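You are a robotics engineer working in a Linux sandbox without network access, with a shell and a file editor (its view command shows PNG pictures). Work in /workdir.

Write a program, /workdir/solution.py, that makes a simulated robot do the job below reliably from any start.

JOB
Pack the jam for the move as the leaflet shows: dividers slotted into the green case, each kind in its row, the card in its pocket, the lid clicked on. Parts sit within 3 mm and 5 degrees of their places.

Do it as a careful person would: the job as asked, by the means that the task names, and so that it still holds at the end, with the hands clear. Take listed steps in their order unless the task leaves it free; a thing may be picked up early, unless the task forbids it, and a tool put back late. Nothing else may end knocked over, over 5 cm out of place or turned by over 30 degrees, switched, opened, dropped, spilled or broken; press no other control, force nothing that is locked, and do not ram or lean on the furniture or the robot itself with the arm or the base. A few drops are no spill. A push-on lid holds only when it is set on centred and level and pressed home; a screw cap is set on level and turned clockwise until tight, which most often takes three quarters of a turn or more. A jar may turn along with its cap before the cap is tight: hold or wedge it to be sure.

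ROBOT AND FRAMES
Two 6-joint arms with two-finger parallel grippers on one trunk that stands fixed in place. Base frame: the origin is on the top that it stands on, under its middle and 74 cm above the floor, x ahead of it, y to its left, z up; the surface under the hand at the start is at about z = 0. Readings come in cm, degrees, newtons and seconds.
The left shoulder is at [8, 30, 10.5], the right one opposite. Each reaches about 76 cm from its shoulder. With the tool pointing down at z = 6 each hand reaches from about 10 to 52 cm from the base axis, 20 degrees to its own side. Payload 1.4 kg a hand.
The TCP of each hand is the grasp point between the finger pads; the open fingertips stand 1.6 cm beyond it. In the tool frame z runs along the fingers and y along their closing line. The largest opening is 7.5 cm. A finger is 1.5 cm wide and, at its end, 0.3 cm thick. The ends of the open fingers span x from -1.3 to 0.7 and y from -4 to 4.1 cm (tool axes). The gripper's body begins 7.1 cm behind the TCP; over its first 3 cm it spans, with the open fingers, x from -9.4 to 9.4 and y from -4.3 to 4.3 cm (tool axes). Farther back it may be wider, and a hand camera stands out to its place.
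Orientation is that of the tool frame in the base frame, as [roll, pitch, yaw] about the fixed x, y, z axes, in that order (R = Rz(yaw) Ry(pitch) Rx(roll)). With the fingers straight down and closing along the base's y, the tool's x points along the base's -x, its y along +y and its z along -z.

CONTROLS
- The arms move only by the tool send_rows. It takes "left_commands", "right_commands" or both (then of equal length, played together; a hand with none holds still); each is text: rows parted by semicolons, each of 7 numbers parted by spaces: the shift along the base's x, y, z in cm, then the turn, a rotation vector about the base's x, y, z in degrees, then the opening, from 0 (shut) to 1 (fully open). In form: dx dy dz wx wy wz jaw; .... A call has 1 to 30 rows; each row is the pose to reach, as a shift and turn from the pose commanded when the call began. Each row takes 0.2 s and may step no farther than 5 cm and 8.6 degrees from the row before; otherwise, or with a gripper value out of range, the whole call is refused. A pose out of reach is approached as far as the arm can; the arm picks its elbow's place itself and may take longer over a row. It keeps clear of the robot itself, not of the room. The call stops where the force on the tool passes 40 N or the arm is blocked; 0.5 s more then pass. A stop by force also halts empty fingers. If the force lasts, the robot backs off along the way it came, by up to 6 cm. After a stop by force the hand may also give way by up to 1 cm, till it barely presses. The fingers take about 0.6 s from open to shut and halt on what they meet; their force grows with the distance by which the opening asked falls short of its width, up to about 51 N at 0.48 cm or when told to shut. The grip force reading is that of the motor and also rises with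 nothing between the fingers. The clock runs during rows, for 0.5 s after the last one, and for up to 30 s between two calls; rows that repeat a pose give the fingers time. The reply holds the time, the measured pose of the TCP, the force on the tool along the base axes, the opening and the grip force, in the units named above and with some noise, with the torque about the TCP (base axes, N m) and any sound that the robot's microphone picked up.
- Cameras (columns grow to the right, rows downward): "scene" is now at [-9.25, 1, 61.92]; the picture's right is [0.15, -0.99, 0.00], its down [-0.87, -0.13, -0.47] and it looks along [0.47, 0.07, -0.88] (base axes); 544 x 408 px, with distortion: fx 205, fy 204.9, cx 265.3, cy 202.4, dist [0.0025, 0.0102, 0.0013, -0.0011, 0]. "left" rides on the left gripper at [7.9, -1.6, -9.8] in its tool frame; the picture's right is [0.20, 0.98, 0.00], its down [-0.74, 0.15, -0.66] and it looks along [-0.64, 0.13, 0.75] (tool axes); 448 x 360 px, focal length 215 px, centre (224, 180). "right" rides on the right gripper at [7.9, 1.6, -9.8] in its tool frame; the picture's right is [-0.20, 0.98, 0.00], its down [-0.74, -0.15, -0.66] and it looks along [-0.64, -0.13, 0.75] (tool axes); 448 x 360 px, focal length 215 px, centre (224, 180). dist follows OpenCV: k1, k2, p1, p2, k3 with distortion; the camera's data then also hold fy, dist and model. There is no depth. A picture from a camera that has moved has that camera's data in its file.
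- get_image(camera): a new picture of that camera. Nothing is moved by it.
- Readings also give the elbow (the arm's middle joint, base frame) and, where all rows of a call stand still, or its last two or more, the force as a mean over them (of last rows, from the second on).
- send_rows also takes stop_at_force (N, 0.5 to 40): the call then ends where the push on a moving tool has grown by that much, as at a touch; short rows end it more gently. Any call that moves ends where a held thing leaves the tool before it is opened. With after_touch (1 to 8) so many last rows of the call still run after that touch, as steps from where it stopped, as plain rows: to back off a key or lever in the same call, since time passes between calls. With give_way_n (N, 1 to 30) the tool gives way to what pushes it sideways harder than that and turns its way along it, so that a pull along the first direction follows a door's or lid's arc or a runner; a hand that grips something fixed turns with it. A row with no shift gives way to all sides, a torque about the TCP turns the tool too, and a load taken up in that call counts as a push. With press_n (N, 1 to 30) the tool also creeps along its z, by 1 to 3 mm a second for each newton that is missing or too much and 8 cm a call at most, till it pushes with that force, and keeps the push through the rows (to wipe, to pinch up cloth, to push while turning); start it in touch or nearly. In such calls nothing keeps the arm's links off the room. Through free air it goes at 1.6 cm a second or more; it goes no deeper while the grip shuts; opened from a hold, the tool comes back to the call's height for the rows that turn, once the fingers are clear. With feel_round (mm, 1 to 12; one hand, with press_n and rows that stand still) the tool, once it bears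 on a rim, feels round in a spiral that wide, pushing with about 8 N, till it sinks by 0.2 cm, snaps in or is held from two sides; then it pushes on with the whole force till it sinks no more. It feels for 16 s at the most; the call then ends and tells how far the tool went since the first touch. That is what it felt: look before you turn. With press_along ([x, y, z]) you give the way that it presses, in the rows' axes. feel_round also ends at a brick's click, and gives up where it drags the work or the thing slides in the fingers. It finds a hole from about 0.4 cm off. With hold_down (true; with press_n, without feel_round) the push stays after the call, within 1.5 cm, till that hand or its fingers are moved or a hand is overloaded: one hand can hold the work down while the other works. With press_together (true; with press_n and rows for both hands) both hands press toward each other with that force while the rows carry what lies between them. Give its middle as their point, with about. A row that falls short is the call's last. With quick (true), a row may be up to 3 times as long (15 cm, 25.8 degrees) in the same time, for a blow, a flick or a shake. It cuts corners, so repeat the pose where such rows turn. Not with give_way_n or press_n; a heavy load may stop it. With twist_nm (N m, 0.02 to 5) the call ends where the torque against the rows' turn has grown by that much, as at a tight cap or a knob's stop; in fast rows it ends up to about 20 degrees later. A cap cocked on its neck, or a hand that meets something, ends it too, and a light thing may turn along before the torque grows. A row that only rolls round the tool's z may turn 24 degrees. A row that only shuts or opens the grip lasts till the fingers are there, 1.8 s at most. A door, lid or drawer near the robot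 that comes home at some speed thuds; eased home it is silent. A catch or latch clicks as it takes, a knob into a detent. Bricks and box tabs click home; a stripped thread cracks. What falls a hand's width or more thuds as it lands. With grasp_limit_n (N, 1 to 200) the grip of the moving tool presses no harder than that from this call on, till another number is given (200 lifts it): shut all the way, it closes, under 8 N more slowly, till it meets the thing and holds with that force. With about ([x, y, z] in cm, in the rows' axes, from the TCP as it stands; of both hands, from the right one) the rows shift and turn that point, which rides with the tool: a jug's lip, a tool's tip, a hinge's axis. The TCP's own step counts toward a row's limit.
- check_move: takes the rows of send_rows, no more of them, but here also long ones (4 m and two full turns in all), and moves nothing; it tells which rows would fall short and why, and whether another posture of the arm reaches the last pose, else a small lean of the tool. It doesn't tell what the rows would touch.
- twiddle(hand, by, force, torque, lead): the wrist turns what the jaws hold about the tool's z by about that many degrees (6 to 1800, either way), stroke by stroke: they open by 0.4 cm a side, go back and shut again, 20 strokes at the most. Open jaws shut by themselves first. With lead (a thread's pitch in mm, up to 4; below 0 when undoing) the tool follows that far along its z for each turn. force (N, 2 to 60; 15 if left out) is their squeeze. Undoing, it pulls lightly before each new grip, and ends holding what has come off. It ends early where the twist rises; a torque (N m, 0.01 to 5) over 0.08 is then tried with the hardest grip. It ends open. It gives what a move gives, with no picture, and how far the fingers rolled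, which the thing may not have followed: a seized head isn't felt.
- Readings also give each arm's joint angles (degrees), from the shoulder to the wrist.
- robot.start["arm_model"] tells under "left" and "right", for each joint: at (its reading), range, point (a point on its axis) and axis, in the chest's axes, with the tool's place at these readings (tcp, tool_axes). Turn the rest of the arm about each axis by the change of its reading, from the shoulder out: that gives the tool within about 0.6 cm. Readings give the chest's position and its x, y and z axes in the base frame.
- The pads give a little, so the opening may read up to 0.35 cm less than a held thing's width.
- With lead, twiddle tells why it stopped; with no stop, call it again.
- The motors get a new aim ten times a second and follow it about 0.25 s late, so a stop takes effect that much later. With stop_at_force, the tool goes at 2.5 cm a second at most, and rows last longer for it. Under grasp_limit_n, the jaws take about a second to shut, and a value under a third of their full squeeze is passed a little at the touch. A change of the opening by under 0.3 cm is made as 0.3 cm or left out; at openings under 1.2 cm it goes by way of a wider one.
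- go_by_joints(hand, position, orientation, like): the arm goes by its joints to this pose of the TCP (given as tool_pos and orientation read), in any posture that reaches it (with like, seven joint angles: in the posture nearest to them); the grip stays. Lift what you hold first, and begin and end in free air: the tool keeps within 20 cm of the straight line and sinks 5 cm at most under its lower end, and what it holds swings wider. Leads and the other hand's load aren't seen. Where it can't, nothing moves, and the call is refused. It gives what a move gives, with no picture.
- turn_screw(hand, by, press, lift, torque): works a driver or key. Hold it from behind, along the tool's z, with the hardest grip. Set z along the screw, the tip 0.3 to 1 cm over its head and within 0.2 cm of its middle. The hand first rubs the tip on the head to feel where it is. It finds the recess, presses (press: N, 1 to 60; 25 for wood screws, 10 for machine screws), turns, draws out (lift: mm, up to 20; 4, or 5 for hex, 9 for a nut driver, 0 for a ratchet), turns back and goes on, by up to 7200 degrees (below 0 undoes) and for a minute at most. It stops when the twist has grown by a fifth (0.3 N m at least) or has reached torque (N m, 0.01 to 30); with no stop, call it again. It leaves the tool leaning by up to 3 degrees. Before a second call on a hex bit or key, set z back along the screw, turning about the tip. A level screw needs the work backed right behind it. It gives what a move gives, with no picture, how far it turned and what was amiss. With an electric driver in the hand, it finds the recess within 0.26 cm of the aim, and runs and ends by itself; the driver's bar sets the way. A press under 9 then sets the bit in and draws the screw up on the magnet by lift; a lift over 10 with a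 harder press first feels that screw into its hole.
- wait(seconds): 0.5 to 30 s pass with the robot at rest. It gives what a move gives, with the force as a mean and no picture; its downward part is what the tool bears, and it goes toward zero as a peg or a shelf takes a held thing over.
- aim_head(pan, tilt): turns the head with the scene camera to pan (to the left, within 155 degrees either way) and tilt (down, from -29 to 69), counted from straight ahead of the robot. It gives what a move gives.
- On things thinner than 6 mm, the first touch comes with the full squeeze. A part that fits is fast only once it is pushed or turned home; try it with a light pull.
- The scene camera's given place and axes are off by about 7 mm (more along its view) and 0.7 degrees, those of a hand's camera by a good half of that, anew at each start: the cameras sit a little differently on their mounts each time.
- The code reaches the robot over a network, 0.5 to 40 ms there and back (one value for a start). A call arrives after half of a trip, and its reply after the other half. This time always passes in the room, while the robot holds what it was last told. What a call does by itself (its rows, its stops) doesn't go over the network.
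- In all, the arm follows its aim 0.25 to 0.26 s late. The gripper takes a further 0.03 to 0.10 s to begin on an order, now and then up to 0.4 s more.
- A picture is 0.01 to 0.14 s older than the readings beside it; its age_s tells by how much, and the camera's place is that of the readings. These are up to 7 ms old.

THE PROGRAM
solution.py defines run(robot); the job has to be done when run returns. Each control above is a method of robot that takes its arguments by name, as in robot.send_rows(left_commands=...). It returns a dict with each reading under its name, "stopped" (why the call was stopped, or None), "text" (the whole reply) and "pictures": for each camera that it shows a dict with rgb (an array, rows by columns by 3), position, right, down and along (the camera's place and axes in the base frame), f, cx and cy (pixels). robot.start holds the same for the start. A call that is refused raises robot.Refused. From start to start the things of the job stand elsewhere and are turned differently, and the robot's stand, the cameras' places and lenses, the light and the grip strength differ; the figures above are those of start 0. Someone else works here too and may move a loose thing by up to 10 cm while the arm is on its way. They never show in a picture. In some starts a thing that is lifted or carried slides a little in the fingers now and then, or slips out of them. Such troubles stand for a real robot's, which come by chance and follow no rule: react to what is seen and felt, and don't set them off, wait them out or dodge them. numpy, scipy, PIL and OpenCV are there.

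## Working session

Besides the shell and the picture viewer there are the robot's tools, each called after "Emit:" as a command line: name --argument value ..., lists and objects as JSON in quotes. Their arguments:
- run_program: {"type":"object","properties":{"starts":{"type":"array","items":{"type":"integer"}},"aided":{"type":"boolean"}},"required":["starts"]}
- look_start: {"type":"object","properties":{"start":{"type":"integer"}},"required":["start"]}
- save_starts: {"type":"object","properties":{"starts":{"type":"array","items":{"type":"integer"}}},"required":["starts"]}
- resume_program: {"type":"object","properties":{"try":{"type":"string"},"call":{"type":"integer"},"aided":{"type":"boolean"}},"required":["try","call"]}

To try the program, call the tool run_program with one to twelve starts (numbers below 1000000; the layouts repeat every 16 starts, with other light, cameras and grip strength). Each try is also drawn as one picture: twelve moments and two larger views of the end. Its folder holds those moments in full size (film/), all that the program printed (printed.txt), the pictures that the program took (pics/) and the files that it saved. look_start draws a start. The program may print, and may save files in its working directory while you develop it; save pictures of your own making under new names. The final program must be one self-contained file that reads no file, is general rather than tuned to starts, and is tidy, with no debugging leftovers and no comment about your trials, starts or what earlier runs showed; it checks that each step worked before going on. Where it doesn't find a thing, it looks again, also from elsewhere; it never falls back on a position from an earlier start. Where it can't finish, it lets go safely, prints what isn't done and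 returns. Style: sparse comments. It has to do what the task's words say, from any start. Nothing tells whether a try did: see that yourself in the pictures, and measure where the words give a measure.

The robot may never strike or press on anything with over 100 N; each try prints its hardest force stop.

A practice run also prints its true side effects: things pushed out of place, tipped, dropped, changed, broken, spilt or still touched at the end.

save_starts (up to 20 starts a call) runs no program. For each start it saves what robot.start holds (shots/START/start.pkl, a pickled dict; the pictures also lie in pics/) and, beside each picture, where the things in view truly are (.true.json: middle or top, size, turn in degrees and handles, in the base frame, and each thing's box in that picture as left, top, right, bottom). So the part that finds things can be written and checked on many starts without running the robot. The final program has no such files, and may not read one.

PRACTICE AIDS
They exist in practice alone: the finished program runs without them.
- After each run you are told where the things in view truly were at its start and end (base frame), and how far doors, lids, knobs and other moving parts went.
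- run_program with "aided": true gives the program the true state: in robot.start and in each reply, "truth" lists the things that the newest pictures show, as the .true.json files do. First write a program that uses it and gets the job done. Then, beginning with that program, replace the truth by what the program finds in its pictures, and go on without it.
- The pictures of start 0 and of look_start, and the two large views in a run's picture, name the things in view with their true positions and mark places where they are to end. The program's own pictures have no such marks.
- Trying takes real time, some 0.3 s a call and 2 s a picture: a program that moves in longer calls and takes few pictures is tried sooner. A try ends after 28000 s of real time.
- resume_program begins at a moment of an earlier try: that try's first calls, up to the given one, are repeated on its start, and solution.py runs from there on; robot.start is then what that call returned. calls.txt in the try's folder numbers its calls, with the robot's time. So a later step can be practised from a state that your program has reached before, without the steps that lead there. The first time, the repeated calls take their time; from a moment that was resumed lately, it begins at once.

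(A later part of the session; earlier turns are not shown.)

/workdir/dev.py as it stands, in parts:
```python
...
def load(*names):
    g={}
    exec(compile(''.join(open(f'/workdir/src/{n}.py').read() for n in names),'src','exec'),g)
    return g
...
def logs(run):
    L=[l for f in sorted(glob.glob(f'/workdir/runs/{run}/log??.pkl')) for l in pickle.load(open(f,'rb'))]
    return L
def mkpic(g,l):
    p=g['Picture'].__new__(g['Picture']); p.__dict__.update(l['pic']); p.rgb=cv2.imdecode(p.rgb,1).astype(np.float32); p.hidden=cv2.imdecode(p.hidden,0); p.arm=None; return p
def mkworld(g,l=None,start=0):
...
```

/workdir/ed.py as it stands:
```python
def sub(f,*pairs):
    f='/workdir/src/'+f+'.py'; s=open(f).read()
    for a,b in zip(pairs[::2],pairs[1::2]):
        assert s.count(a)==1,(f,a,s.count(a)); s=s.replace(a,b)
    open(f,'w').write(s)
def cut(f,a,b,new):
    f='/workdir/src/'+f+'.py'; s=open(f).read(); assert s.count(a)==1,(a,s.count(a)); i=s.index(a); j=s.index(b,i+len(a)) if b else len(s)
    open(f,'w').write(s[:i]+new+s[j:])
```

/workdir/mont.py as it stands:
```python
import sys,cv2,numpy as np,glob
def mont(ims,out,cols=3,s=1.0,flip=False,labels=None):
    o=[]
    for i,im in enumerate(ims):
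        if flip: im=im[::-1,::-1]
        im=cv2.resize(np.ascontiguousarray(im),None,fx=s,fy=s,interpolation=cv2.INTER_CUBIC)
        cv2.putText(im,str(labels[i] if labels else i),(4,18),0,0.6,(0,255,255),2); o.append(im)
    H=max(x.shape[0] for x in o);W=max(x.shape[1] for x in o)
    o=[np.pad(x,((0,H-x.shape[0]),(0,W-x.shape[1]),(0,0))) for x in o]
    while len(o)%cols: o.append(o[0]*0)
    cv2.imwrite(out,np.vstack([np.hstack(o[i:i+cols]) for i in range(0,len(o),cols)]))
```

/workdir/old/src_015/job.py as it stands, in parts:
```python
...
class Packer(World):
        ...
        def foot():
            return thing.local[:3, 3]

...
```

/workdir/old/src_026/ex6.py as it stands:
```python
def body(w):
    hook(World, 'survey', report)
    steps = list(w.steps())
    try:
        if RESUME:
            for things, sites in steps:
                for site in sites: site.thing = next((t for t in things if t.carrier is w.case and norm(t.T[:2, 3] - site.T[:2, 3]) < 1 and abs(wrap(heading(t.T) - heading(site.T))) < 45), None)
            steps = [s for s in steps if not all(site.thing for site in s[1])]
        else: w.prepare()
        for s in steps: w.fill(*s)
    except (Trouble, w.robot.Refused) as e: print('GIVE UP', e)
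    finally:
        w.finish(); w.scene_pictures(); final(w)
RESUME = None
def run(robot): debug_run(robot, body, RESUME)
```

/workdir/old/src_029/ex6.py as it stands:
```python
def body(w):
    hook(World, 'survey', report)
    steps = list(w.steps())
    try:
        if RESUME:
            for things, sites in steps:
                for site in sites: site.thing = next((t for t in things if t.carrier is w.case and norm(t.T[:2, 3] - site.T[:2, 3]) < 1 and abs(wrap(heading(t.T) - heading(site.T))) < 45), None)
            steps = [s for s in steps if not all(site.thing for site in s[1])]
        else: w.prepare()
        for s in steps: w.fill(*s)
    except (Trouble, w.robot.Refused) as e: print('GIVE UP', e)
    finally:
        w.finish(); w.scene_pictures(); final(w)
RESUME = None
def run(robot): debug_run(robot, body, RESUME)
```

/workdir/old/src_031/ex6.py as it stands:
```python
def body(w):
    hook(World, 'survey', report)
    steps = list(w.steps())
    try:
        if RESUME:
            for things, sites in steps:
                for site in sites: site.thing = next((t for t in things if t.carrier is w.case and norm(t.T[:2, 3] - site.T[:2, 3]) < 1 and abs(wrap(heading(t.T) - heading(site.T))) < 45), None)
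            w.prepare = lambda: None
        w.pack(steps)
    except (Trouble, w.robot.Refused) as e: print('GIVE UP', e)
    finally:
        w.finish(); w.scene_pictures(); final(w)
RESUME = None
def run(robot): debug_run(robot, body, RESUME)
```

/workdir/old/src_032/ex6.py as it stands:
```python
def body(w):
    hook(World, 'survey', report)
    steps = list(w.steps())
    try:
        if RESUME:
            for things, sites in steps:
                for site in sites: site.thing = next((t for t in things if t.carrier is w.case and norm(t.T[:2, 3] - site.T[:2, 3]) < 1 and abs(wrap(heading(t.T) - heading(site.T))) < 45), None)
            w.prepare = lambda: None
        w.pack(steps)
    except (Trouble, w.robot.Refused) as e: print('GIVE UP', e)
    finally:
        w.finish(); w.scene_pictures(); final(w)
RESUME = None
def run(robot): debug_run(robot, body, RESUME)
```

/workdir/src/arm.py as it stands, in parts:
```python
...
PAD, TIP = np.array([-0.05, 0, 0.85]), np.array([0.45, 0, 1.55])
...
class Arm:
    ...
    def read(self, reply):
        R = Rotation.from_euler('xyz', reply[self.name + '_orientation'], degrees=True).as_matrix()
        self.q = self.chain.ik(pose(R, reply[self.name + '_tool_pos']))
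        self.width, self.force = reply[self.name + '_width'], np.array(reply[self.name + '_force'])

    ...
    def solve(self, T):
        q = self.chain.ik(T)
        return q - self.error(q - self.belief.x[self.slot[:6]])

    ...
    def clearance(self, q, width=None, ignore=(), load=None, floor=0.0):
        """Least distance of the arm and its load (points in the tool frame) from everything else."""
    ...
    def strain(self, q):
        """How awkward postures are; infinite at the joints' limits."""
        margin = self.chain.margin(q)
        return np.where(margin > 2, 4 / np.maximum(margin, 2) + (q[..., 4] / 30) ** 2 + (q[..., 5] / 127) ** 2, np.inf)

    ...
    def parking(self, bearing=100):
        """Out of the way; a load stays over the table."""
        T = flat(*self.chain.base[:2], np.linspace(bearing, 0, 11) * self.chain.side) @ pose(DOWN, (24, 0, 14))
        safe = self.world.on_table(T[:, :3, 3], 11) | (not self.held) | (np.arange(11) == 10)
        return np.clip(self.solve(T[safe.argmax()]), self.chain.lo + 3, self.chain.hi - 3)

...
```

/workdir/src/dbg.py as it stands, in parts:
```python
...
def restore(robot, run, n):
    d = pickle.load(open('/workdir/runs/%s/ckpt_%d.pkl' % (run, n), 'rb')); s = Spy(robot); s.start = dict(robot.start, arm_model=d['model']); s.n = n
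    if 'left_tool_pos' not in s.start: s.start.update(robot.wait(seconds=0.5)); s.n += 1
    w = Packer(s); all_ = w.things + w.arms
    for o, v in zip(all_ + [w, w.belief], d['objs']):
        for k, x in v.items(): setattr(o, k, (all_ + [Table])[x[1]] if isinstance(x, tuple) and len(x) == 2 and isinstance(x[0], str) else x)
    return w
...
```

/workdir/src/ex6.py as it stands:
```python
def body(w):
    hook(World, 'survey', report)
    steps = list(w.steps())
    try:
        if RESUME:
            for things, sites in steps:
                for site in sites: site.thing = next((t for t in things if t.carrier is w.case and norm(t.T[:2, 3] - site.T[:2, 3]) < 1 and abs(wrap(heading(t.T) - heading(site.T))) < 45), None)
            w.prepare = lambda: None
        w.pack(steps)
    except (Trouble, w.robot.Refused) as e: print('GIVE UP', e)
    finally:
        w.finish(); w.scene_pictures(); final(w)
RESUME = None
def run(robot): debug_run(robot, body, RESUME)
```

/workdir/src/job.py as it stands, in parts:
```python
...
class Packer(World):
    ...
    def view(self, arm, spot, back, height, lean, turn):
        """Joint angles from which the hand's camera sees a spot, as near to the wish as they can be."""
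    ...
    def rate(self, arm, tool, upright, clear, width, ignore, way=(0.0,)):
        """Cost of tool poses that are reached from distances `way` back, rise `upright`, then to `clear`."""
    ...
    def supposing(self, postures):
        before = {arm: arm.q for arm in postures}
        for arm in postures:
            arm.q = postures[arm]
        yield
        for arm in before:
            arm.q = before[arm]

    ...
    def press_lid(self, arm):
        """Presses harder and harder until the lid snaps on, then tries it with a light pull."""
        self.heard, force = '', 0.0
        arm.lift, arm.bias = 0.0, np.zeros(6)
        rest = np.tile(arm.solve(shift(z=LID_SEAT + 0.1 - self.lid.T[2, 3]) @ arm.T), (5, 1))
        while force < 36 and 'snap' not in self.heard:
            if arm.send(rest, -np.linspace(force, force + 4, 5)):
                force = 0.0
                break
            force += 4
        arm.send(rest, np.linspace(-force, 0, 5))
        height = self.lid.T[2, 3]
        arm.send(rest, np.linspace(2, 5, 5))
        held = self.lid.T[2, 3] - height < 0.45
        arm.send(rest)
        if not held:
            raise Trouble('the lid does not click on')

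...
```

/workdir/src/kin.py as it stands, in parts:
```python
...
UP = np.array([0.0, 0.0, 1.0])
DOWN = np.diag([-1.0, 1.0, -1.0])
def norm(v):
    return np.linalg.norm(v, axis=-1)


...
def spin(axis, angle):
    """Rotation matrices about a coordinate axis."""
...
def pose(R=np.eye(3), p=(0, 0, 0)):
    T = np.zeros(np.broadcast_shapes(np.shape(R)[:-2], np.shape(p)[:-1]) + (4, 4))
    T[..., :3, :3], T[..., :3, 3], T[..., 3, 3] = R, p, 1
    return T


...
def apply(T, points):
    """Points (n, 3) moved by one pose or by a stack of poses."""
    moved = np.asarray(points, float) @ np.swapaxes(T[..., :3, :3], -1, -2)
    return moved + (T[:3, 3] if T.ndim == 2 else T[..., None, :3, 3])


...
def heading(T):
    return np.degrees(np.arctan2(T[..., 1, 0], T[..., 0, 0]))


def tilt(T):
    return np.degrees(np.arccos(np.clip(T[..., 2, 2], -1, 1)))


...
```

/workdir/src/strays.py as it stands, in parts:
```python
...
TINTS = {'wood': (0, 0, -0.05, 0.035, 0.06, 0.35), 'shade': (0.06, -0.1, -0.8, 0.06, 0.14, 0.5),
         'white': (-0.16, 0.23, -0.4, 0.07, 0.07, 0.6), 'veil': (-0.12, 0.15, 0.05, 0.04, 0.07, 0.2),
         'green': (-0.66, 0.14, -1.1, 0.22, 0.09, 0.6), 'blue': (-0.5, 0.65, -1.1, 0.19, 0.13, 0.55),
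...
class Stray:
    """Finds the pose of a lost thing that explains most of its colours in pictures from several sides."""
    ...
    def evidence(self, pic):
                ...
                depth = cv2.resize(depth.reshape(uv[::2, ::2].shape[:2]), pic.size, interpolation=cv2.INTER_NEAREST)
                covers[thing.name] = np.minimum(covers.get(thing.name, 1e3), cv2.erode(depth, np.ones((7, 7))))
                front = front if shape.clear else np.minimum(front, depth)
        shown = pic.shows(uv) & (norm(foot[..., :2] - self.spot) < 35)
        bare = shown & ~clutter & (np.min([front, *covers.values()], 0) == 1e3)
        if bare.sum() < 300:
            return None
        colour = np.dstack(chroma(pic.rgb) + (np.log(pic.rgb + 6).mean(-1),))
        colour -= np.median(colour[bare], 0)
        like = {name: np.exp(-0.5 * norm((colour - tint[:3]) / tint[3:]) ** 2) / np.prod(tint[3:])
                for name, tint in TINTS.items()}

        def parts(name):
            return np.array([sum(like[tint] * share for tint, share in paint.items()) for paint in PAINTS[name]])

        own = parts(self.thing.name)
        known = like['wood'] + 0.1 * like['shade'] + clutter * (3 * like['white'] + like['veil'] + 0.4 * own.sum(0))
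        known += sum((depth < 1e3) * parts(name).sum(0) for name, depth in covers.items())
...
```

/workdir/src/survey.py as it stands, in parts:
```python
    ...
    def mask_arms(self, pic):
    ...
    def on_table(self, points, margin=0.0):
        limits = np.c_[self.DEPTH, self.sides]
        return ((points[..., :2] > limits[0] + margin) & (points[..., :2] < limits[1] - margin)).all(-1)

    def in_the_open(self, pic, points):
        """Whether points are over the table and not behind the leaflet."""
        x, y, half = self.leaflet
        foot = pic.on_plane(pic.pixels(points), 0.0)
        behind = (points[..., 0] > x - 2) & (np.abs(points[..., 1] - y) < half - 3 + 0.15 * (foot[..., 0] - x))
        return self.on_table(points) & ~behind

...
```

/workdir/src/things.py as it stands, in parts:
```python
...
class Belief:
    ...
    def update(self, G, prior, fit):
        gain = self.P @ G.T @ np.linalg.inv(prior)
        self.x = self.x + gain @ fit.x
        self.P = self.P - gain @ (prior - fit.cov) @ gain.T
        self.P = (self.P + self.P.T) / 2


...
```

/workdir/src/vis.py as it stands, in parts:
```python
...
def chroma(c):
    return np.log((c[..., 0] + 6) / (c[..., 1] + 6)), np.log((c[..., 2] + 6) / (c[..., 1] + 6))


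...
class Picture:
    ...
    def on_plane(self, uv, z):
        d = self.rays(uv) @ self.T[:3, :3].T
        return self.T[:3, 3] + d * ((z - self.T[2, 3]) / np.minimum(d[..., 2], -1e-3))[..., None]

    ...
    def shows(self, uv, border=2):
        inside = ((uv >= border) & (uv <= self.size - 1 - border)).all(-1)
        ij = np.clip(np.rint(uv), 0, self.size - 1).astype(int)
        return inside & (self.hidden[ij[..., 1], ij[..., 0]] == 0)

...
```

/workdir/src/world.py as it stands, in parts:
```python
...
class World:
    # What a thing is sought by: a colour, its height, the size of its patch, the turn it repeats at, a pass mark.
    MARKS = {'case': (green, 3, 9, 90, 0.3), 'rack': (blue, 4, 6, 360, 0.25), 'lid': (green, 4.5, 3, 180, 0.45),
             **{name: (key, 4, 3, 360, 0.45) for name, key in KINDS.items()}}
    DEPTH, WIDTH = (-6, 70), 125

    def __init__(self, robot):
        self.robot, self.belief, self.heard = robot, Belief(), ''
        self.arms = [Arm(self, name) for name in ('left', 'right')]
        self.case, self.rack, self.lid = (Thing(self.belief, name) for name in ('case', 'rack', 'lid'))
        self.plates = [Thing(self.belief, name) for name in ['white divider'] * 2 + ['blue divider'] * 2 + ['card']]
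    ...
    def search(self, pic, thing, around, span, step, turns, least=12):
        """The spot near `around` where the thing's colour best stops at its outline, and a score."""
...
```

View /workdir/v/a.png

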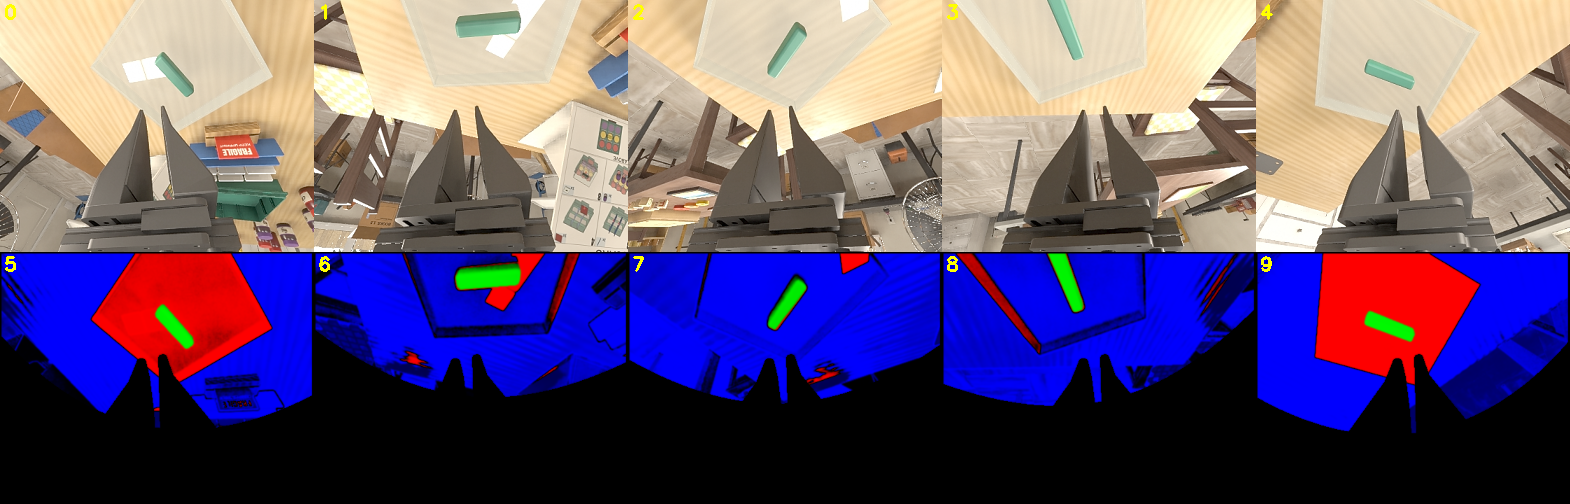

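```bash
cd /workdir; cat > t58.py <<'EOF'
from dev import *
import re
g=load('kin','vis','things','arm','world','survey','strays','job','dbg'); globals().update(g); sys.stdout=sys.__stdout__
EP=[]
for f in sorted(glob.glob('runs/02[6-9]*/debug.txt')+glob.glob('runs/03*/debug.txt')):
    ms=re.findall(r'STRAY (\d+) lid (\S+) \[([^\]]*)\] \[[^\]]*\] spot \[([^\]]*)\]',open(f).read())
    if not ms: continue
    L=logs(f.split('/')[1])
    for n,m,p,sp in ms:
        n=int(n); V=[l for l in L if n-11<l['n']<=n and l['tag']!='scene']; S=[l for l in L if l['n']<n and l['tag']=='scene'][-3:]
        EP.append((f.split('/')[1],n,float(m),np.array(p.split(),float),np.array(sp.split(),float),V,S))
pickle.dump(EP,open('v/lideps.pkl','wb'))
for run,n,m,p,sp,V,S in EP:
    w=mkworld(g,V[-1]); out=''
    for l in V:
        pic=mkpic(g,l); uv=np.stack(np.meshgrid(*map(np.arange,pic.size)),-1); foot=pic.on_plane(uv,0.); top=pic.on_plane(uv,3.2)
        c=np.dstack(chroma(pic.rgb)+(np.log(pic.rgb+6).mean(-1),))
        bare=pic.shows(uv)&w.on_table(foot,1.5)&(norm(foot[...,:2]-sp)<35)&w.in_the_open(pic,foot)
        lid=bare&(norm(top[...,:2]-p[:2])<9); wood=bare&(norm(top[...,:2]-p[:2])>14)
        if lid.sum()>50 and wood.sum()>50: out+=' %.0f%% %s'%(100*(bare&(norm(top[...,:2]-p[:2])<10.8)).sum()/bare.sum(),np.median(c[lid],0)-np.median(c[wood],0))
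    print(run,n,m,out)
EOF
python t58.py
```

```text
026_start12 610 -0.17  43% [-0.15  0.25  0.19] 36% [-0.14  0.21  0.37] 39% [-0.13  0.18  0.07] 50% [-0.12  0.19 -0.02] 32% [-0.13  0.22  0.19]
026_start12 621 0.32  44% [-0.14  0.23  0.12] 39% [-0.13  0.21  0.09] 41% [-0.12  0.2   0.02] 44% [-0.13  0.2   0.05] 36% [-0.12  0.21  0.05]
026_start15 728 0.53  35% [-0.14  0.23  0.05] 31% [-0.14  0.21  0.16] 41% [-0.14  0.21  0.02] 42% [-0.11  0.16 -0.08] 26% [-0.13  0.21  0.08]
026_start17 671 0.89  38% [-0.13  0.23  0.04] 48% [-0.13  0.21 -0.01] 43% [-0.11  0.18 -0.01] 43% [-0.13  0.2   0.01] 44% [-0.13  0.22  0.03]
027_start24 116 0.9  39% [-0.13  0.21 -0.05] 30% [-0.13  0.22  0.01] 43% [-0.12  0.2   0.02] 46% [-0.12  0.2   0.01] 33% [-0.13  0.24  0.07]
030_start26 570 0.83  41% [-0.13  0.23  0.05] 43% [-0.13  0.21 -0.01] 50% [-0.12  0.18 -0.06] 50% [-0.12  0.19 -0.03] 41% [-0.12  0.21  0.04]
032_start42 745 0.49  41% [-0.14  0.24  0.09] 42% [-0.13  0.23  0.05] 50% [-0.13  0.2   0.  ] 52% [-0.12  0.17 -0.03] 42% [-0.12  0.2   0.03]
032_start44 808 0.86  28% [-0.14  0.24  0.08] 28% [-0.14  0.22  0.03] 39% [-0.12  0.17 -0.09] 37% [-0.12  0.19 -0.07] 21% [-0.13  0.22  0.07]
032_start44 819 0.89  37% [-0.14  0.24  0.04] 39% [-0.14  0.23  0.01] 44% [-0.12  0.19 -0.03] 40% [-0.13  0.21 -0.03] 39% [-0.13  0.23  0.08]
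032_start45 713 0.87  27% [-0.14  0.24  0.06] 25% [-0.13  0.23  0.14] 40% [-0.13  0.21 -0.01] 38% [-0.14  0.22 -0.03] 17% [-0.13  0.22  0.02]
032_start45 724 0.9  37% [-0.14  0.24  0.03] 38% [-0.14  0.25  0.02] 40% [-0.13  0.21 -0.02] 38% [-0.13  0.22  0.03] 35% [-0.13  0.21  0.02]
032_start46 690 0.82  35% [-0.12  0.19 -0.01] 35% [-0.12  0.2  -0.  ] 38% [-0.13  0.2   0.02] 39% [-0.11  0.17 -0.08] 37% [-0.11  0.18 -0.01]
033_start47 93 0.11  41% [-0.12  0.2   0.05] 46% [-0.1   0.18  0.04] 51% [-0.1   0.19 -0.01] 51% [-0.07  0.15 -0.03] 44% [-0.12  0.2   0.04]
033_start47 104 -0.1  21% [ 0.1  -0.05 -0.16] 14% [-0.05  0.17 -0.03]
033_start47 115 0.21  32% [-0.14  0.24  0.15] 37% [-0.05  0.1   0.38] 32% [-0.07  0.17  0.08] 40% [-0.11  0.18 -0.01] 33% [-0.12  0.2   0.12]
033_start47 644 0.27  41% [-0.13  0.22  0.04] 46% [-0.13  0.21  0.02] 50% [-0.12  0.2  -0.03] 50% [-0.1   0.15 -0.03] 45% [-0.12  0.2   0.06]
```

```bash
cd /workdir; cat > e1.py <<'EOF'
from ed import *
sub('strays','''        colour -= np.median(colour[bare], 0)
''','''        if self.thing is world.lid:  # It may veil half of the wood in view.
            bare &= colour[..., 1] <= np.median(colour[bare, 1])
        colour -= np.median(colour[bare], 0)
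''',"'veil': (-0.12, 0.15, 0.05, 0.04, 0.07, 0.2)","'veil': (-0.125, 0.2, 0.04, 0.04, 0.07, 0.2)")
EOF
python e1.py; cat > t59.py <<'EOF'
from dev import *
g=load('kin','vis','things','arm','world','survey','strays','job','dbg'); globals().update(g); sys.stdout=sys.__stdout__
for run,n,m,p,sp,V,S in pickle.load(open('v/lideps.pkl','rb')):
    w=mkworld(g,V[-1]); pics=[mkpic(g,l) for l in V]
    for q,l in zip(pics,V):
        q.arm=w.arms[1]; ww=mkworld(g,l); ww.mask_arms(q)
    s=Stray(w,w.lid,sp,pics+[mkpic(g,l) for l in S]); T,c,merit=s.search([])
    t=[t for l in V for t in l['truth'] if t['name']=='clear lid']
    print(run,n,m,'-> %.2f'%merit,apply(T,w.lid.middle),c and c.name,'tilt %.1f yaw %.0f'%(tilt(T),heading(T)),t and (t[0]['centre'],t[0]['tilt'],t[0]['yaw']),flush=True)
EOF
time python t59.py
```

```text
026_start12 610 -0.17 -> 0.88 [ 39.09 -23.1    2.8 ] None tilt 0.0 yaw 172 ([38.4, -23.2, 2.8], 0, -8.0)
026_start12 621 0.32 -> 0.89 [ 39.01 -23.12   2.8 ] None tilt 0.0 yaw -8 ([38.4, -23.2, 2.8], 0, -8.0)
026_start15 728 0.53 -> 0.89 [ 38.93 -36.07   4.22] table tilt 4.8 yaw 133 ([38.4, -35.5, 4.1], 6, -46.0)
026_start17 671 0.89 -> 0.90 [ 36.32 -63.1    2.8 ] None tilt 0.0 yaw 143 ([38.6, -62.6, 2.8], 0, 144.0)
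027_start24 116 0.9 -> 0.90 [ 31.68 -52.31   2.8 ] None tilt 0.0 yaw 46 ([30.8, -52.4, 2.8], 0, -134.0)
030_start26 570 0.83 -> 0.88 [ 45.03 -41.83   2.8 ] None tilt 0.0 yaw 38 ([44.3, -43.0, 2.8], 0, -143.0)
032_start42 745 0.49 -> 0.88 [ 44.76 -42.05   2.8 ] None tilt 0.0 yaw 39 ([43.9, -43.1, 2.8], 0, -143.0)
032_start44 808 0.86 -> 0.86 [ 38.78 -39.02   2.8 ] None tilt 0.0 yaw -10 ([38.1, -39.3, 2.8], 0, -11.0)
032_start44 819 0.89 -> 0.89 [ 38.72 -39.     2.8 ] None tilt 0.0 yaw -10 ([38.1, -39.3, 2.8], 0, -11.0)
032_start45 713 0.87 -> 0.89 [ 39.89 -35.86   3.9 ] table tilt 6.9 yaw -69 ([38.8, -36.7, 3.9], 7, -71.0)
032_start45 724 0.9 -> 0.90 [ 39.8  -35.91   3.88] table tilt 6.5 yaw -69 ([38.8, -36.7, 3.9], 7, -71.0)
032_start46 690 0.82 -> 0.88 [ 29.62 -33.26   2.8 ] None tilt 0.0 yaw -93 ([30.4, -32.6, 2.8], 0, -92.0)
033_start47 93 0.11 -> 0.88 [ 43.15 -42.96   2.8 ] None tilt 0.0 yaw 114 ([43.0, -42.2, 2.8], 0, -66.0)
033_start47 104 -0.1 -> 0.91 [ 43.07 -42.91   2.8 ] None tilt 0.0 yaw 114 ([43.0, -42.2, 2.8], 0, -66.0)
033_start47 115 0.21 -> 0.86 [ 43.15 -42.89   2.8 ] None tilt 0.0 yaw 114 ([43.0, -42.2, 2.8], 0, -66.0)
033_start47 644 0.27 -> 0.90 [ 43.33 -42.8    2.8 ] None tilt 0.0 yaw 114 ([43.0, -42.2, 2.8], 0, -66.0)
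real	9m30.503s
user	15m14.319s
sys	0m47.158s
```

```bash
cd /workdir; sed -i "s/'lid': (green, 4.5, 3, 180, 0.45)/'lid': (green, 4.5, 3, 180, 0.4)/" src/world.py; for f in runs/02[6-9]*/debug.txt runs/03*/debug.txt; do a=$(grep -n "HEARD.*snap" $f | tail -1); [ -n "$a" ] && { n=$(echo "$a" | awk '{print $2}'); echo "${f:5:12} $(echo $a | cut -d' ' -f2-) ($(grep -c 'HEARD.*snap' $f))"; }; done | cut -c1-120; grep -h HEARD runs/03*/debug.txt | cut -d' ' -f3-6 | sed 's/\[.*//' | sort | uniq -c
```

```text
026_start12/ 644 heard: snap [4.5, 2.1, 17.6] [0.6, 1.3, 0.3] (1)
026_start13/ 714 heard: snap [0.0, 0.1, 27.8] [0.3, -0.1, -0.3] (1)
026_start17/ 702 heard: snap [2.4, -1.1, 24.1] [-0.2, 0.9, -0.4] (1)
027_start16/ 567 heard: snap [1.0, 1.3, 19.3] [-1.1, -0.3, -0.7] (1)
027_start18/ 630 heard: snap [1.0, 1.1, 17.9] [-0.3, -0.3, 0.8] (1)
027_start19/ 597 heard: snap [-1.3, -0.3, 21.5] [-0.3, 0.2, -1.0] (1)
027_start21/ 629 heard: snap [-2.5, -4.8, 13.3] [-0.2, 0.4, 0.0] (1)
027_start22/ 668 heard: snap [3.1, 2.0, 26.8] [0.6, 0.7, -1.2] (1)
027_start23/ 634 heard: snap [0.7, -1.6, 22.0] [-0.1, 1.0, 0.5] (1)
027_start24/ 662 heard: snap [-1.8, -2.2, 24.6] [0.2, 1.0, 0.0] (1)
027_start25/ 619 heard: snap [-0.1, -0.4, 0.1] [2.3, 0.3, 27.4] (1)
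030_start17/ 686 heard: snap [1.6, -0.2, 24.5] [0.3, -0.3, 0.7] (1)
030_start20/ 609 heard: snap [2.0, 1.6, 14.4] [0.3, 0.7, -0.1] (1)
030_start26/ 598 heard: snap [-1.8, -1.5, 22.4] [0.4, -0.2, -1.0] (1)
030_start27/ 653 heard: snap [2.1, 1.6, 18.7] [-0.9, -0.6, 0.4] (1)
030_start28/ 657 heard: snap [-3.1, -2.2, 9.4] [-0.6, -0.7, 0.2] (1)
030_start29/ 586 heard: snap [-1.5, -3.3, 20.4] [0.0, 0.4, -0.2] (1)
030_start30/ 613 heard: snap [-0.2, -0.4, 21.6] [0.3, -0.6, -0.5] (1)
030_start31/ 592 heard: snap [-0.3, -2.1, 18.9] [0.0, -0.5, -0.1] (1)
031_start32/ 553 heard: snap [1.9, 2.7, 23.5] [0.6, -0.3, -0.2] (1)
031_start33/ 642 heard: snap [1.7, 1.1, 24.8] [1.0, 0.7, 0.2] (1)
031_start34/ 588 heard: snap [-3.1, -0.1, 21.0] [-0.4, -0.3, 0.3] (1)
031_start35/ 592 heard: snap [-0.7, 0.5, 24.9] [0.6, -0.1, -0.3] (1)
031_start36/ 595 heard: snap [-1.4, 0.3, 26.0] [-1.2, -0.2, 0.0] (1)
031_start37/ 620 heard: snap [-1.4, 0.0, 24.0] [0.7, -0.3, -0.1] (1)
031_start38/ 645 heard: snap [-1.8, -0.7, 21.6] [0.1, 0.6, -0.5] (1)
031_start39/ 622 heard: snap [0.6, 0.6, 22.0] [0.7, 1.0, -0.9] (1)
031_start40/ 641 heard: snap [1.8, 1.8, 15.3] [0.0, 0.5, -0.5] (1)
031_start41/ 653 heard: snap [0.5, 0.7, -0.8] [1.3, -1.5, 27.0] (1)
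032_start42/ 771 heard: snap [0.5, 1.2, 23.8] [0.3, 0.3, 0.2] (1)
032_start43/ 1003 heard: snap [0.2, 1.2, 22.7] [0.8, 1.6, 0.0] (1)
032_start44/ 845 heard: snap [-2.2, -1.9, 10.8] [0.7, 0.3, 0.5] (1)
032_start45/ 752 heard: snap [-0.2, -0.6, 26.5] [0.8, 0.2, 0.7] (1)
032_start46/ 717 heard: snap [-1.0, -1.3, 21.9] [-0.3, -0.7, 0.4] (1)
033_start47/ 674 heard: snap [-2.0, -1.1, 24.8] [0.3, 0.4, 0.7] (1)
033_start48/ 620 heard: snap [-0.3, 0.0, 14.3] [0.0, -0.1, -0.6] (1)
033_start49/ 620 heard: snap [2.7, 2.9, 17.9] [0.4, -0.1, 0.7] (1)
033_start50/ 750 heard: snap [-0.5, -0.4, 23.5] [0.5, 0.7, -0.1] (1)
033_start51/ 618 heard: snap [-2.4, -2.2, 24.3] [-0.8, 0.1, -0.7] (1)
033_start52/ 573 heard: snap [-1.8, 0.3, 26.0] [-0.3, -0.2, -0.6] (1)
033_start53/ 593 heard: snap [-2.6, -0.3, 20.5] [0.1, 0.3, 0.1] (1)
033_start54/ 597 heard: snap [0.0, 0.1, 22.3] [0.0, 0.9, 0.0] (1)
033_start55/ 713 heard: snap [0.0, -0.7, 26.7] [0.7, 0.3, 0.1] (1)
     32 heard: snap 
      8 heard: thud 
```

```bash
cd /workdir; sed -n 612,622p runs/033_start51/calls.txt | cut -c1-200; python - <<'EOF'
import glob,re
out=[]
for f in sorted(glob.glob('runs/02[6-9]*/debug.txt')+glob.glob('runs/03*/debug.txt')):
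    m=re.findall(r'HEARD (\d+) heard: snap \[([^\]]*)\] \[([^\]]*)\]',open(f).read())
    if not m: continue
    n=int(m[-1][0]); calls=open(f.replace('debug','calls')).read().split('\n')
    num={int(l.split()[0].strip(':.')):l for l in calls if l and l.split()[0].strip(':.').isdigit()}
    k=max(i for i in num if i<n and 'get_image' in num[i])
    out.append((4*(n-k),max(float(m[-1][1].split(',')[2]),float(m[-1][2].split(',')[2]))))
print(sorted(out))
EOF
```

```text
612 818.3 s send_rows
613 819.8 s send_rows
614 821.3 s send_rows
615 822.8 s send_rows
616 824.4 s send_rows
617 825.9 s send_rows
618 827.4 s send_rows
619 828.9 s send_rows
620 830.4 s send_rows
621 831.9 s send_rows
622 833.0 s send_rows
[(12, 9.4), (12, 10.8), (16, 13.3), (16, 14.3), (16, 14.4), (16, 15.3), (16, 17.6), (20, 17.9), (20, 17.9), (20, 18.7), (20, 18.9), (20, 19.3), (20, 20.5), (24, 20.4), (24, 21.0), (24, 21.5), (24, 21.6), (24, 21.6), (24, 21.9), (24, 22.0), (24, 22.0), (24, 22.3), (24, 22.4), (24, 22.7), (24, 23.5), (24, 23.5), (24, 23.8), (24, 24.0), (28, 24.1), (28, 24.3), (28, 24.5), (28, 24.6), (28, 24.8), (28, 24.8), (28, 24.9), (28, 26.5), (28, 26.8), (32, 26.0), (32, 26.0), (32, 26.7), (32, 27.0), (32, 27.4), (32, 27.8)]
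```

```bash
cd /workdir; sed -i "s/while force < 36 and/while force < 40 and/" src/job.py; grep -n -E "CKPT|DROP|TROUBLE" runs/032_start43/debug.txt | sed -n 8,20p; ls runs/032_start43/ckpt*|tr '\n' ' '; cat build.sh; echo "RESUME = ('032_start43', 288)" > src/ex13.py
```

```text
229: CKPT 273
241:DROP 287 right cherry jar [19.2  21.91  0.  ] pad [19.13 21.69 16.59]
242:TROUBLE 287 the cherry jar FAKE fell
243: CKPT 287
250:TROUBLE 326 the cherry jar is not found
251: CKPT 326
258:TROUBLE 364 the cherry jar is not found
259: CKPT 364
266:TROUBLE 402 the cherry jar is not found
267: CKPT 402
274:TROUBLE 440 the cherry jar is not found
275: CKPT 440
282:TROUBLE 468 the cherry jar is not found
runs/032_start43/ckpt_116.pkl runs/032_start43/ckpt_148.pkl runs/032_start43/ckpt_175.pkl runs/032_start43/ckpt_205.pkl runs/032_start43/ckpt_235.pkl runs/032_start43/ckpt_273.pkl runs/032_start43/ckpt_287.pkl runs/032_start43/ckpt_326.pkl runs/032_start43/ckpt_364.pkl runs/032_start43/ckpt_402.pkl runs/032_start43/ckpt_440.pkl runs/032_start43/ckpt_468.pkl runs/032_start43/ckpt_505.pkl runs/032_start43/ckpt_544.pkl runs/032_start43/ckpt_579.pkl runs/032_start43/ckpt_59.pkl runs/032_start43/ckpt_598.pkl runs/032_start43/ckpt_636.pkl runs/032_start43/ckpt_651.pkl runs/032_start43/ckpt_668.pkl runs/032_start43/ckpt_673.pkl runs/032_start43/ckpt_712.pkl runs/032_start43/ckpt_764.pkl runs/032_start43/ckpt_797.pkl runs/032_start43/ckpt_815.pkl runs/032_start43/ckpt_86.pkl runs/032_start43/ckpt_861.pkl runs/032_start43/ckpt_875.pkl runs/032_start43/ckpt_894.pkl runs/032_start43/ckpt_899.pkl runs/032_start43/ckpt_941.pkl runs/032_start43/ckpt_978.pkl #!/bin/bash
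cd /workdir/src; cat kin.py vis.py things.py arm.py world.py survey.py strays.py job.py $(for n in "$@"; do echo $n.py; done) > ../solution.py; python -m py_compile ../solution.py
python ../lint.py
```

```bash
cd /workdir; echo "RESUME = ('032_start43', 287)" > src/ex13.py; ./build.sh dbg ex6 ex13
```

```text
ATTR? w sum 288
```

Emit:
resume_program --try "032_start43" --call 287 --aided true

```text
start 43: the program ran to its end; ended at 398 s after 8 calls; force stops 0; side effects: none; picture: runs/034_start43/film.png
truly, at the start (base frame, cm): jam case middle [33.3, -6.6, 2.6], turned -89.0 degrees; white divider middle [23.4, -24.2, 3.0], turned -151.0 degrees; blue divider middle [26.3, -29.4, 3.0], turned -151.0 degrees; white divider middle [24.8, -26.8, 3.0], turned -151.0 degrees; blue divider middle [27.7, -32.0, 3.0], turned -151.0 degrees; fragile card middle [29.2, -34.6, 4.2], turned -151.0 degrees; cherry jam jar middle [36.4, 12.1, 3.4], turned -40.0 degrees; cherry jam jar middle [14.9, 24.0, 3.4], turned -59.0 degrees; cherry jam jar middle [20.2, 11.1, 3.4], turned -88.0 degrees; peach jam jar middle [60.4, 21.9, 3.4], turned 152.0 degrees; peach jam jar middle [42.1, 37.3, 3.4], turned -63.0 degrees; peach jam jar middle [13.1, 14.8, 3.4], turned 89.0 degrees; fig jam jar middle [46.5, 18.2, 3.4], turned 43.0 degrees; fig jam jar middle [15.6, -12.4, 3.4], turned -104.0 degrees; fig jam jar middle [10.1, -3.3, 3.4], turned 77.0 degrees; clear lid middle [41.5, -52.1, 2.8], turned -19.0 degrees
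truly, at the end (base frame, cm): jam case middle [33.3, -6.6, 2.6], turned -89.0 degrees; white divider middle [36.8, -6.5, 2.6], turned -89.0 degrees; blue divider middle [34.0, -9.6, 2.6], turned -178.0 degrees; white divider middle [31.0, -6.7, 2.6], turned -89.0 degrees; blue divider middle [33.8, -3.6, 2.6], turned -179.0 degrees; fragile card middle [23.7, -6.9, 3.8], turned -88.0 degrees; cherry jam jar middle [39.6, -0.5, 3.8], turned -52.0 degrees; cherry jam jar middle [14.2, 30.0, 2.5], turned 3.0 degrees; cherry jam jar middle [39.7, -6.5, 3.8], turned -116.0 degrees; peach jam jar middle [60.4, 21.9, 3.4], turned 152.0 degrees; peach jam jar middle [38.0, 42.2, 3.4], turned -62.0 degrees; peach jam jar middle [13.1, 14.8, 3.4], turned 89.0 degrees; fig jam jar middle [46.5, 18.2, 3.4], turned 43.0 degrees; fig jam jar middle [15.6, -12.4, 3.4], turned -104.0 degrees; fig jam jar middle [10.1, -3.3, 3.4], turned 77.0 degrees; clear lid middle [41.5, -52.1, 2.8], turned -19.0 degrees
FINAL  w6 b8 w8 b6 f16 cj13 cj2504/90 cj10 pj2704 pj519 pj2051 fj1896 fj1251 fj1798 c4635
Trace n <lambda> hook(Packer, 'look_around', None, lambda w, *a: (save(w), print(' CKPT', w.robot.n))) File "solution.py", line 2324, in save pickle.dump(dict(objs=[pack(o) for o in w.things + w.arms + [w, w.belief]], model=w.robot.start['arm_model']), open('ckpt_%d.pkl' % w.robot.n, 'wb')) AttributeError: Can't get local object 'body.<locals>.<lambda>' 
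 0 drops 1 troubles
END t=398/355
```

```bash
cd /workdir; sed -i "s/w.prepare = lambda: None/Packer.prepare = lambda w: None/" src/ex6.py; ./build.sh dbg ex6 ex13
```

```text
ATTR? w sum 288
```

Emit:
resume_program --try "032_start43" --call 287 --aided true

```text
start 43: the program ran to its end; ended at 615 s after 79 calls; force stops 0; side effects: none; picture: runs/035_start43/film.png
truly, at the start (base frame, cm): jam case middle [33.3, -6.6, 2.6], turned -89.0 degrees; white divider middle [23.4, -24.2, 3.0], turned -151.0 degrees; blue divider middle [26.3, -29.4, 3.0], turned -151.0 degrees; white divider middle [24.8, -26.8, 3.0], turned -151.0 degrees; blue divider middle [27.7, -32.0, 3.0], turned -151.0 degrees; fragile card middle [29.2, -34.6, 4.2], turned -151.0 degrees; cherry jam jar middle [36.4, 12.1, 3.4], turned -40.0 degrees; cherry jam jar middle [14.9, 24.0, 3.4], turned -59.0 degrees; cherry jam jar middle [20.2, 11.1, 3.4], turned -88.0 degrees; peach jam jar middle [60.4, 21.9, 3.4], turned 152.0 degrees; peach jam jar middle [42.1, 37.3, 3.4], turned -63.0 degrees; peach jam jar middle [13.1, 14.8, 3.4], turned 89.0 degrees; fig jam jar middle [46.5, 18.2, 3.4], turned 43.0 degrees; fig jam jar middle [15.6, -12.4, 3.4], turned -104.0 degrees; fig jam jar middle [10.1, -3.3, 3.4], turned 77.0 degrees; clear lid middle [41.5, -52.1, 2.8], turned -19.0 degrees
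truly, at the end (base frame, cm): jam case middle [33.3, -6.6, 2.6], turned -89.0 degrees; white divider middle [36.8, -6.5, 2.6], turned -89.0 degrees; blue divider middle [34.0, -9.6, 2.6], turned -178.0 degrees; white divider middle [31.0, -6.7, 2.6], turned -89.0 degrees; blue divider middle [33.8, -3.6, 2.6], turned -179.0 degrees; fragile card middle [23.7, -6.9, 3.8], turned -88.0 degrees; cherry jam jar middle [39.6, -0.5, 3.8], turned -52.0 degrees; cherry jam jar middle [14.2, 30.0, 2.5], turned 3.0 degrees; cherry jam jar middle [39.7, -6.5, 3.8], turned -116.0 degrees; peach jam jar middle [60.4, 21.9, 3.4], turned 152.0 degrees; peach jam jar middle [38.0, 42.2, 3.4], turned -62.0 degrees; peach jam jar middle [13.1, 14.8, 3.4], turned 89.0 degrees; fig jam jar middle [46.5, 18.2, 3.4], turned 43.0 degrees; fig jam jar middle [15.6, -12.4, 3.4], turned -104.0 degrees; fig jam jar middle [10.1, -3.3, 3.4], turned 77.0 degrees; clear lid middle [41.5, -52.1, 2.8], turned -19.0 degrees
GIVE UP no hand can get at the cherry jar
FINAL  w6 b8 w8 b6 f16 cj13 cj2504/90 cj10 pj2704 pj519 pj2051 fj1896 fj1251 fj1798 c4635
 0 drops 7 troubles
END t=615/301
```

```bash
cd /workdir; grep -E "CKPT|LOCATED|RESCUE|TROUBLE" runs/035_start43/debug.txt | head -12; cat > t60.py <<'EOF'
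from dev import *
import time
g=load('kin','vis','things','arm','world','survey','strays','job','dbg'); globals().update(g); sys.stdout=sys.__stdout__
class Rb: start=pickle.load(open('/workdir/shots/0/start.pkl','rb'))
n=sorted(int(f.split('_')[-1][:-4]) for f in glob.glob('runs/035_start43/ckpt*'))[1]
w=restore(Rb(),'035_start43',n); th=[t for t in w.jars if t.carrier is Table][0]
print(n,th.T, [a.chain.base for a in w.arms])
middle=apply(th.T,th.middle); ignore=[th,w.case]
moves = np.concatenate([spin(2, np.arange(0, 360, 10))[:, :, 0] * length for length in (2, 4, 7, 11, 15)])
paths = pose(p=moves[:, None] * np.linspace(0, 1, 9)[:, None])
room = w.room(apply(paths @ th.T, th.skin) * [1, 1, 0] + UP * (middle[2] + 1.5), ignore).min(-1)
free = room.min(1) > np.minimum(room[:, 0], 0.3) - 0.2
print(room[0,0],free.reshape(5,-1).astype(int))
for lean in (0,15,30,45,55,65):
    turns=spin(2, np.arange(0, 360, 15)) @ spin(1, -lean) @ DOWN
    tools=pose(turns, middle + UP * 2.45) @ pose(p=-TIP)
    for arm in w.arms:
        q=arm.solve(tools); s=arm.strain(q); c=w.rate(arm,tools,1.8,7,0,ignore,(0.9,3))
        with w.supposing({a: a.parking() for a in w.arms if a is not arm}): cl=arm.clearance(q,0,ignore)
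        print(lean,arm.name,[(15*i,round(s[i],1),round(cl[i],1),round(c[i],1)) for i in np.flatnonzero(np.isfinite(s))][:8])
EOF
python t60.py | sed 's/np.float64//g; s/np.int64//g'
```

```text
TROUBLE 287 the cherry jar is not found
 CKPT 287
LOCATED 303 cherry jar (array([13.6, 30.2,  2.4]), array([0., 1., 0.]), 'table') | true [ 0.64 -0.22  0.05] tilt 90/90
 CKPT 303
RESCUE inf left 0 [0.  0.  6.3] tilt 90
TROUBLE 304 the left arm cannot reach
 CKPT 304
LOCATED 314 cherry jar (array([13.1, 30.6,  2.4]), array([0., 1., 0.]), 'table') | true [ 1.11 -0.57  0.05] tilt 90/90
 CKPT 314
RESCUE inf left 0 [0.  0.  6.3] tilt 90
TROUBLE 314 no hand can get at the cherry jar
 CKPT 314
303 [[-1.    0.   -0.03 13.66]
 [-0.03 -0.    1.   26.82]
 [ 0.    1.    0.    2.45]
 [ 0.    0.    0.    1.  ]] [array([ 6., 30.,  0.]), array([  6., -30.,   0.])]
0.6033410706705533 [[1 1 1 1 1 1 1 1 1 1 0 0 0 0 0 0 0 0 0 0 0 0 0 0 0 0 0 0 1 1 1 1 1 1 1 1]
 [1 1 1 1 1 1 1 1 1 1 0 0 0 0 0 0 0 0 0 0 0 0 0 0 0 0 0 0 1 1 1 1 1 1 1 1]
 [1 1 1 1 1 1 1 1 1 1 0 0 0 0 0 0 0 0 0 0 0 0 0 0 0 0 0 0 1 1 1 1 1 1 1 1]
 [1 1 1 1 1 1 1 1 1 1 0 0 0 0 0 0 0 0 0 0 0 0 0 0 0 0 0 0 0 1 1 1 1 1 1 1]
 [1 1 1 1 1 1 1 1 1 1 0 0 0 0 0 0 0 0 0 0 0 0 0 0 0 0 0 0 0 1 1 1 1 1 1 1]]
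0 left [((0), (0.2), (-5.4), (inf)), ((15), (0.2), (-3.6), (inf)), ((30), (0.3), (-1.6), (inf)), ((45), (0.3), (-1.3), (inf)), ((60), (0.3), (-1.7), (inf)), ((75), (0.4), (-2.4), (inf)), ((90), (0.5), (-3.0), (inf)), ((105), (0.7), (-3.2), (inf))]
0 right []
15 left [((0), (0.2), (-6.0), (inf)), ((15), (0.2), (-3.2), (inf)), ((30), (0.3), (-2.3), (inf)), ((45), (0.5), (-2.8), (inf)), ((60), (0.7), (-2.8), (inf)), ((75), (0.9), (-3.1), (inf)), ((90), (1.2), (-3.1), (inf)), ((105), (1.7), (-2.8), (inf))]
15 right []
30 left [((0), (0.3), (-5.5), (inf)), ((15), (0.6), (-3.1), (inf)), ((30), (1.4), (-3.2), (inf)), ((45), (2.1), (-3.7), (inf)), ((60), (2.9), (-3.7), (inf)), ((300), (3.3), (-3.7), (inf)), ((315), (2.3), (-3.7), (inf)), ((330), (1.6), (-3.4), (inf))]
30 right []
45 left []
45 right [((45), (1.5), (-3.7), (inf)), ((60), (0.6), (-3.7), (inf)), ((75), (0.2), (-3.2), (inf)), ((90), (0.2), (-2.3), (inf)), ((105), (0.5), (-1.2), (inf)), ((120), (1.3), (-0.1), (2.3))]
55 left []
55 right [((30), (3.3), (-5.4), (inf)), ((45), (1.7), (-4.5), (inf)), ((60), (0.7), (-3.5), (inf)), ((75), (0.2), (-2.1), (inf)), ((90), (0.1), (-3.3), (inf)), ((105), (0.6), (-1.2), (inf)), ((120), (1.5), (2.0), (1.8)), ((135), (3.0), (2.1), (4.3))]
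65 left []
65 right [((30), (3.8), (-5.5), (inf)), ((45), (2.2), (-4.0), (inf)), ((60), (0.9), (-2.3), (inf)), ((75), (0.2), (-0.6), (2.2)), ((90), (0.1), (-3.5), (inf)), ((105), (0.8), (-1.2), (inf)), ((120), (2.0), (0.8), (2.4)), ((135), (3.6), (0.8), (4.0))]
```

```bash
cd /workdir; for f in $(grep -l "^DRAG" runs/*/debug.txt); do echo "== $f"; grep -E "^(DRAG|LOCATED|TROUBLE|GIVE)" $f | grep -B1 -A1 "^DRAG" | cut -c1-150; done | head -70
```

```text
== runs/024_start1/debug.txt
LOCATED 305 cherry jar (array([ 39.4, -22.2,   5.3]), array([-0.3,  0.9,  0.4]), False) | true [ 2.62  0.24 -1.52] tilt 0/69
DRAG 305 right [-1.   -1.73] tilt 150
LOCATED 332 cherry jar (array([ 40. , -22.4,   3.7]), array([-0.4,  0.9,  0.2]), False) | true [1.85 0.45 0.1 ] tilt 0/77
DRAG 332 right [-6.58  2.39] tilt 150
LOCATED 359 cherry jar (array([ 39.9, -22.2,   4.4]), array([-0.4,  0.8,  0.4]), False) | true [ 2.03  0.35 -0.55] tilt 0/68
DRAG 359 right [ 8.43 -7.07] tilt 150
LOCATED 400 cherry jar (array([ 39.5, -22.6,   4.8]), array([-0.3,  0.8,  0.5]), False) | true [ 2.39  0.53 -1.05] tilt 0/57
DRAG 400 right [ -0. -11.] tilt 165
LOCATED 440 cherry jar (array([ 39.2, -22.5,   5.3]), array([-0.6,  0.3,  0.7]), False) | true [ 2.61  0.4  -1.51] tilt 0/43
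--
LOCATED 471 cherry jar (array([ 40.1, -22.5,   3.5]), array([0.4, 0.9, 0.2]), False) | true [1.72 0.42 0.27] tilt 0/77
DRAG 471 right [-6.58  2.39] tilt 150
LOCATED 498 cherry jar (array([ 39.4, -22.5,   4.4]), array([-0.9, -0.4,  0.2]), False) | true [ 2.36  0.39 -0.61] tilt 0/78
DRAG 498 right [  1.91 -10.83] tilt 165
LOCATED 538 cherry jar (array([ 39.6, -22.3,   5.1]), array([-0.3,  0.8,  0.4]), False) | true [ 2.54  0.54 -1.32] tilt 0/64
DRAG 538 right [-0.68 -1.88] tilt 150
LOCATED 565 cherry jar (array([ 39.3, -22.2,   5.5]), array([ 0.3, -0.9,  0.3]), False) | true [ 2.78  0.28 -1.68] tilt 0/73
DRAG 565 right [-0.68 -1.88] tilt 150
LOCATED 592 cherry jar (array([ 40.3, -22.4,   3.6]), array([ 0.4, -0.9,  0.2]), False) | true [1.73 0.56 0.24] tilt 0/78
DRAG 592 right [-6.89  1.22] tilt 150
LOCATED 620 cherry jar (array([ 39.7, -22.2,   4.3]), array([ 0.7, -0.4,  0.6]), False) | true [ 2.26  0.45 -0.47] tilt 0/54
== runs/024_start5/debug.txt
LOCATED 387 cherry jar (array([43.6, -6.6,  3. ]), array([-0.9,  0.3,  0.2]), False) | true [-1.57 -0.88 -0.55] tilt 90/76
DRAG 387 right [-3.06  2.57] tilt 150
LOCATED 415 cherry jar (array([42.5, -5.1,  3.2]), array([0.4, 0.9, 0.2]), False) | true [-1.56 -1.2  -0.84] tilt 90/76
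== runs/026_start20/debug.txt
LOCATED 342 cherry jar (array([ 47.5, -12.8,   2.4]), array([0., 1., 0.]), 'table') | true [ 1.2   0.56 -0.05] tilt 90/90
DRAG 342 right [0.69 3.94] tilt 150
LOCATED 370 cherry jar (array([ 47.2, -12.3,   2.4]), array([0., 1., 0.]), 'table') | true [1.06 0.47 0.05] tilt 90/90
DRAG 370 right [-0.69  3.94] tilt 150
LOCATED 398 cherry jar (array([ 47. , -10.3,   2.4]), array([0., 1., 0.]), 'table') | true [ 1.06  0.53 -0.05] tilt 90/90
DRAG 398 right [0. 4.] tilt 150
LOCATED 426 cherry jar (array([46. , -9.9,  2.4]), array([0., 1., 0.]), 'table') | true [ 0.94  0.55 -0.05] tilt 90/90
DRAG 426 right [0.35 1.97] tilt 150
LOCATED 454 cherry jar (array([46.7, -9.1,  2.4]), array([0., 1., 0.]), 'table') | true [1.03 0.43 0.05] tilt 90/90
DRAG 454 right [0. 2.] tilt 150
LOCATED 482 cherry jar (array([46.6, -9.2,  2.4]), array([0., 1., 0.]), 'table') | true [0.9  0.48 0.05] tilt 90/90
DRAG 482 right [0.68 1.88] tilt 150
LOCATED 510 cherry jar (array([47.7, -8.4,  2.4]), array([0., 1., 0.]), 'table') | true [0.9  0.48 0.05] tilt 90/90
== runs/035_start43/debug.txt
LOCATED 303 cherry jar (array([13.6, 30.2,  2.4]), array([0., 1., 0.]), 'table') | true [ 0.64 -0.22  0.05] tilt 90/90
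DRAG 303 left [ 6.06 -3.5 ] tilt 165
TROUBLE 304 the left arm cannot reach
```

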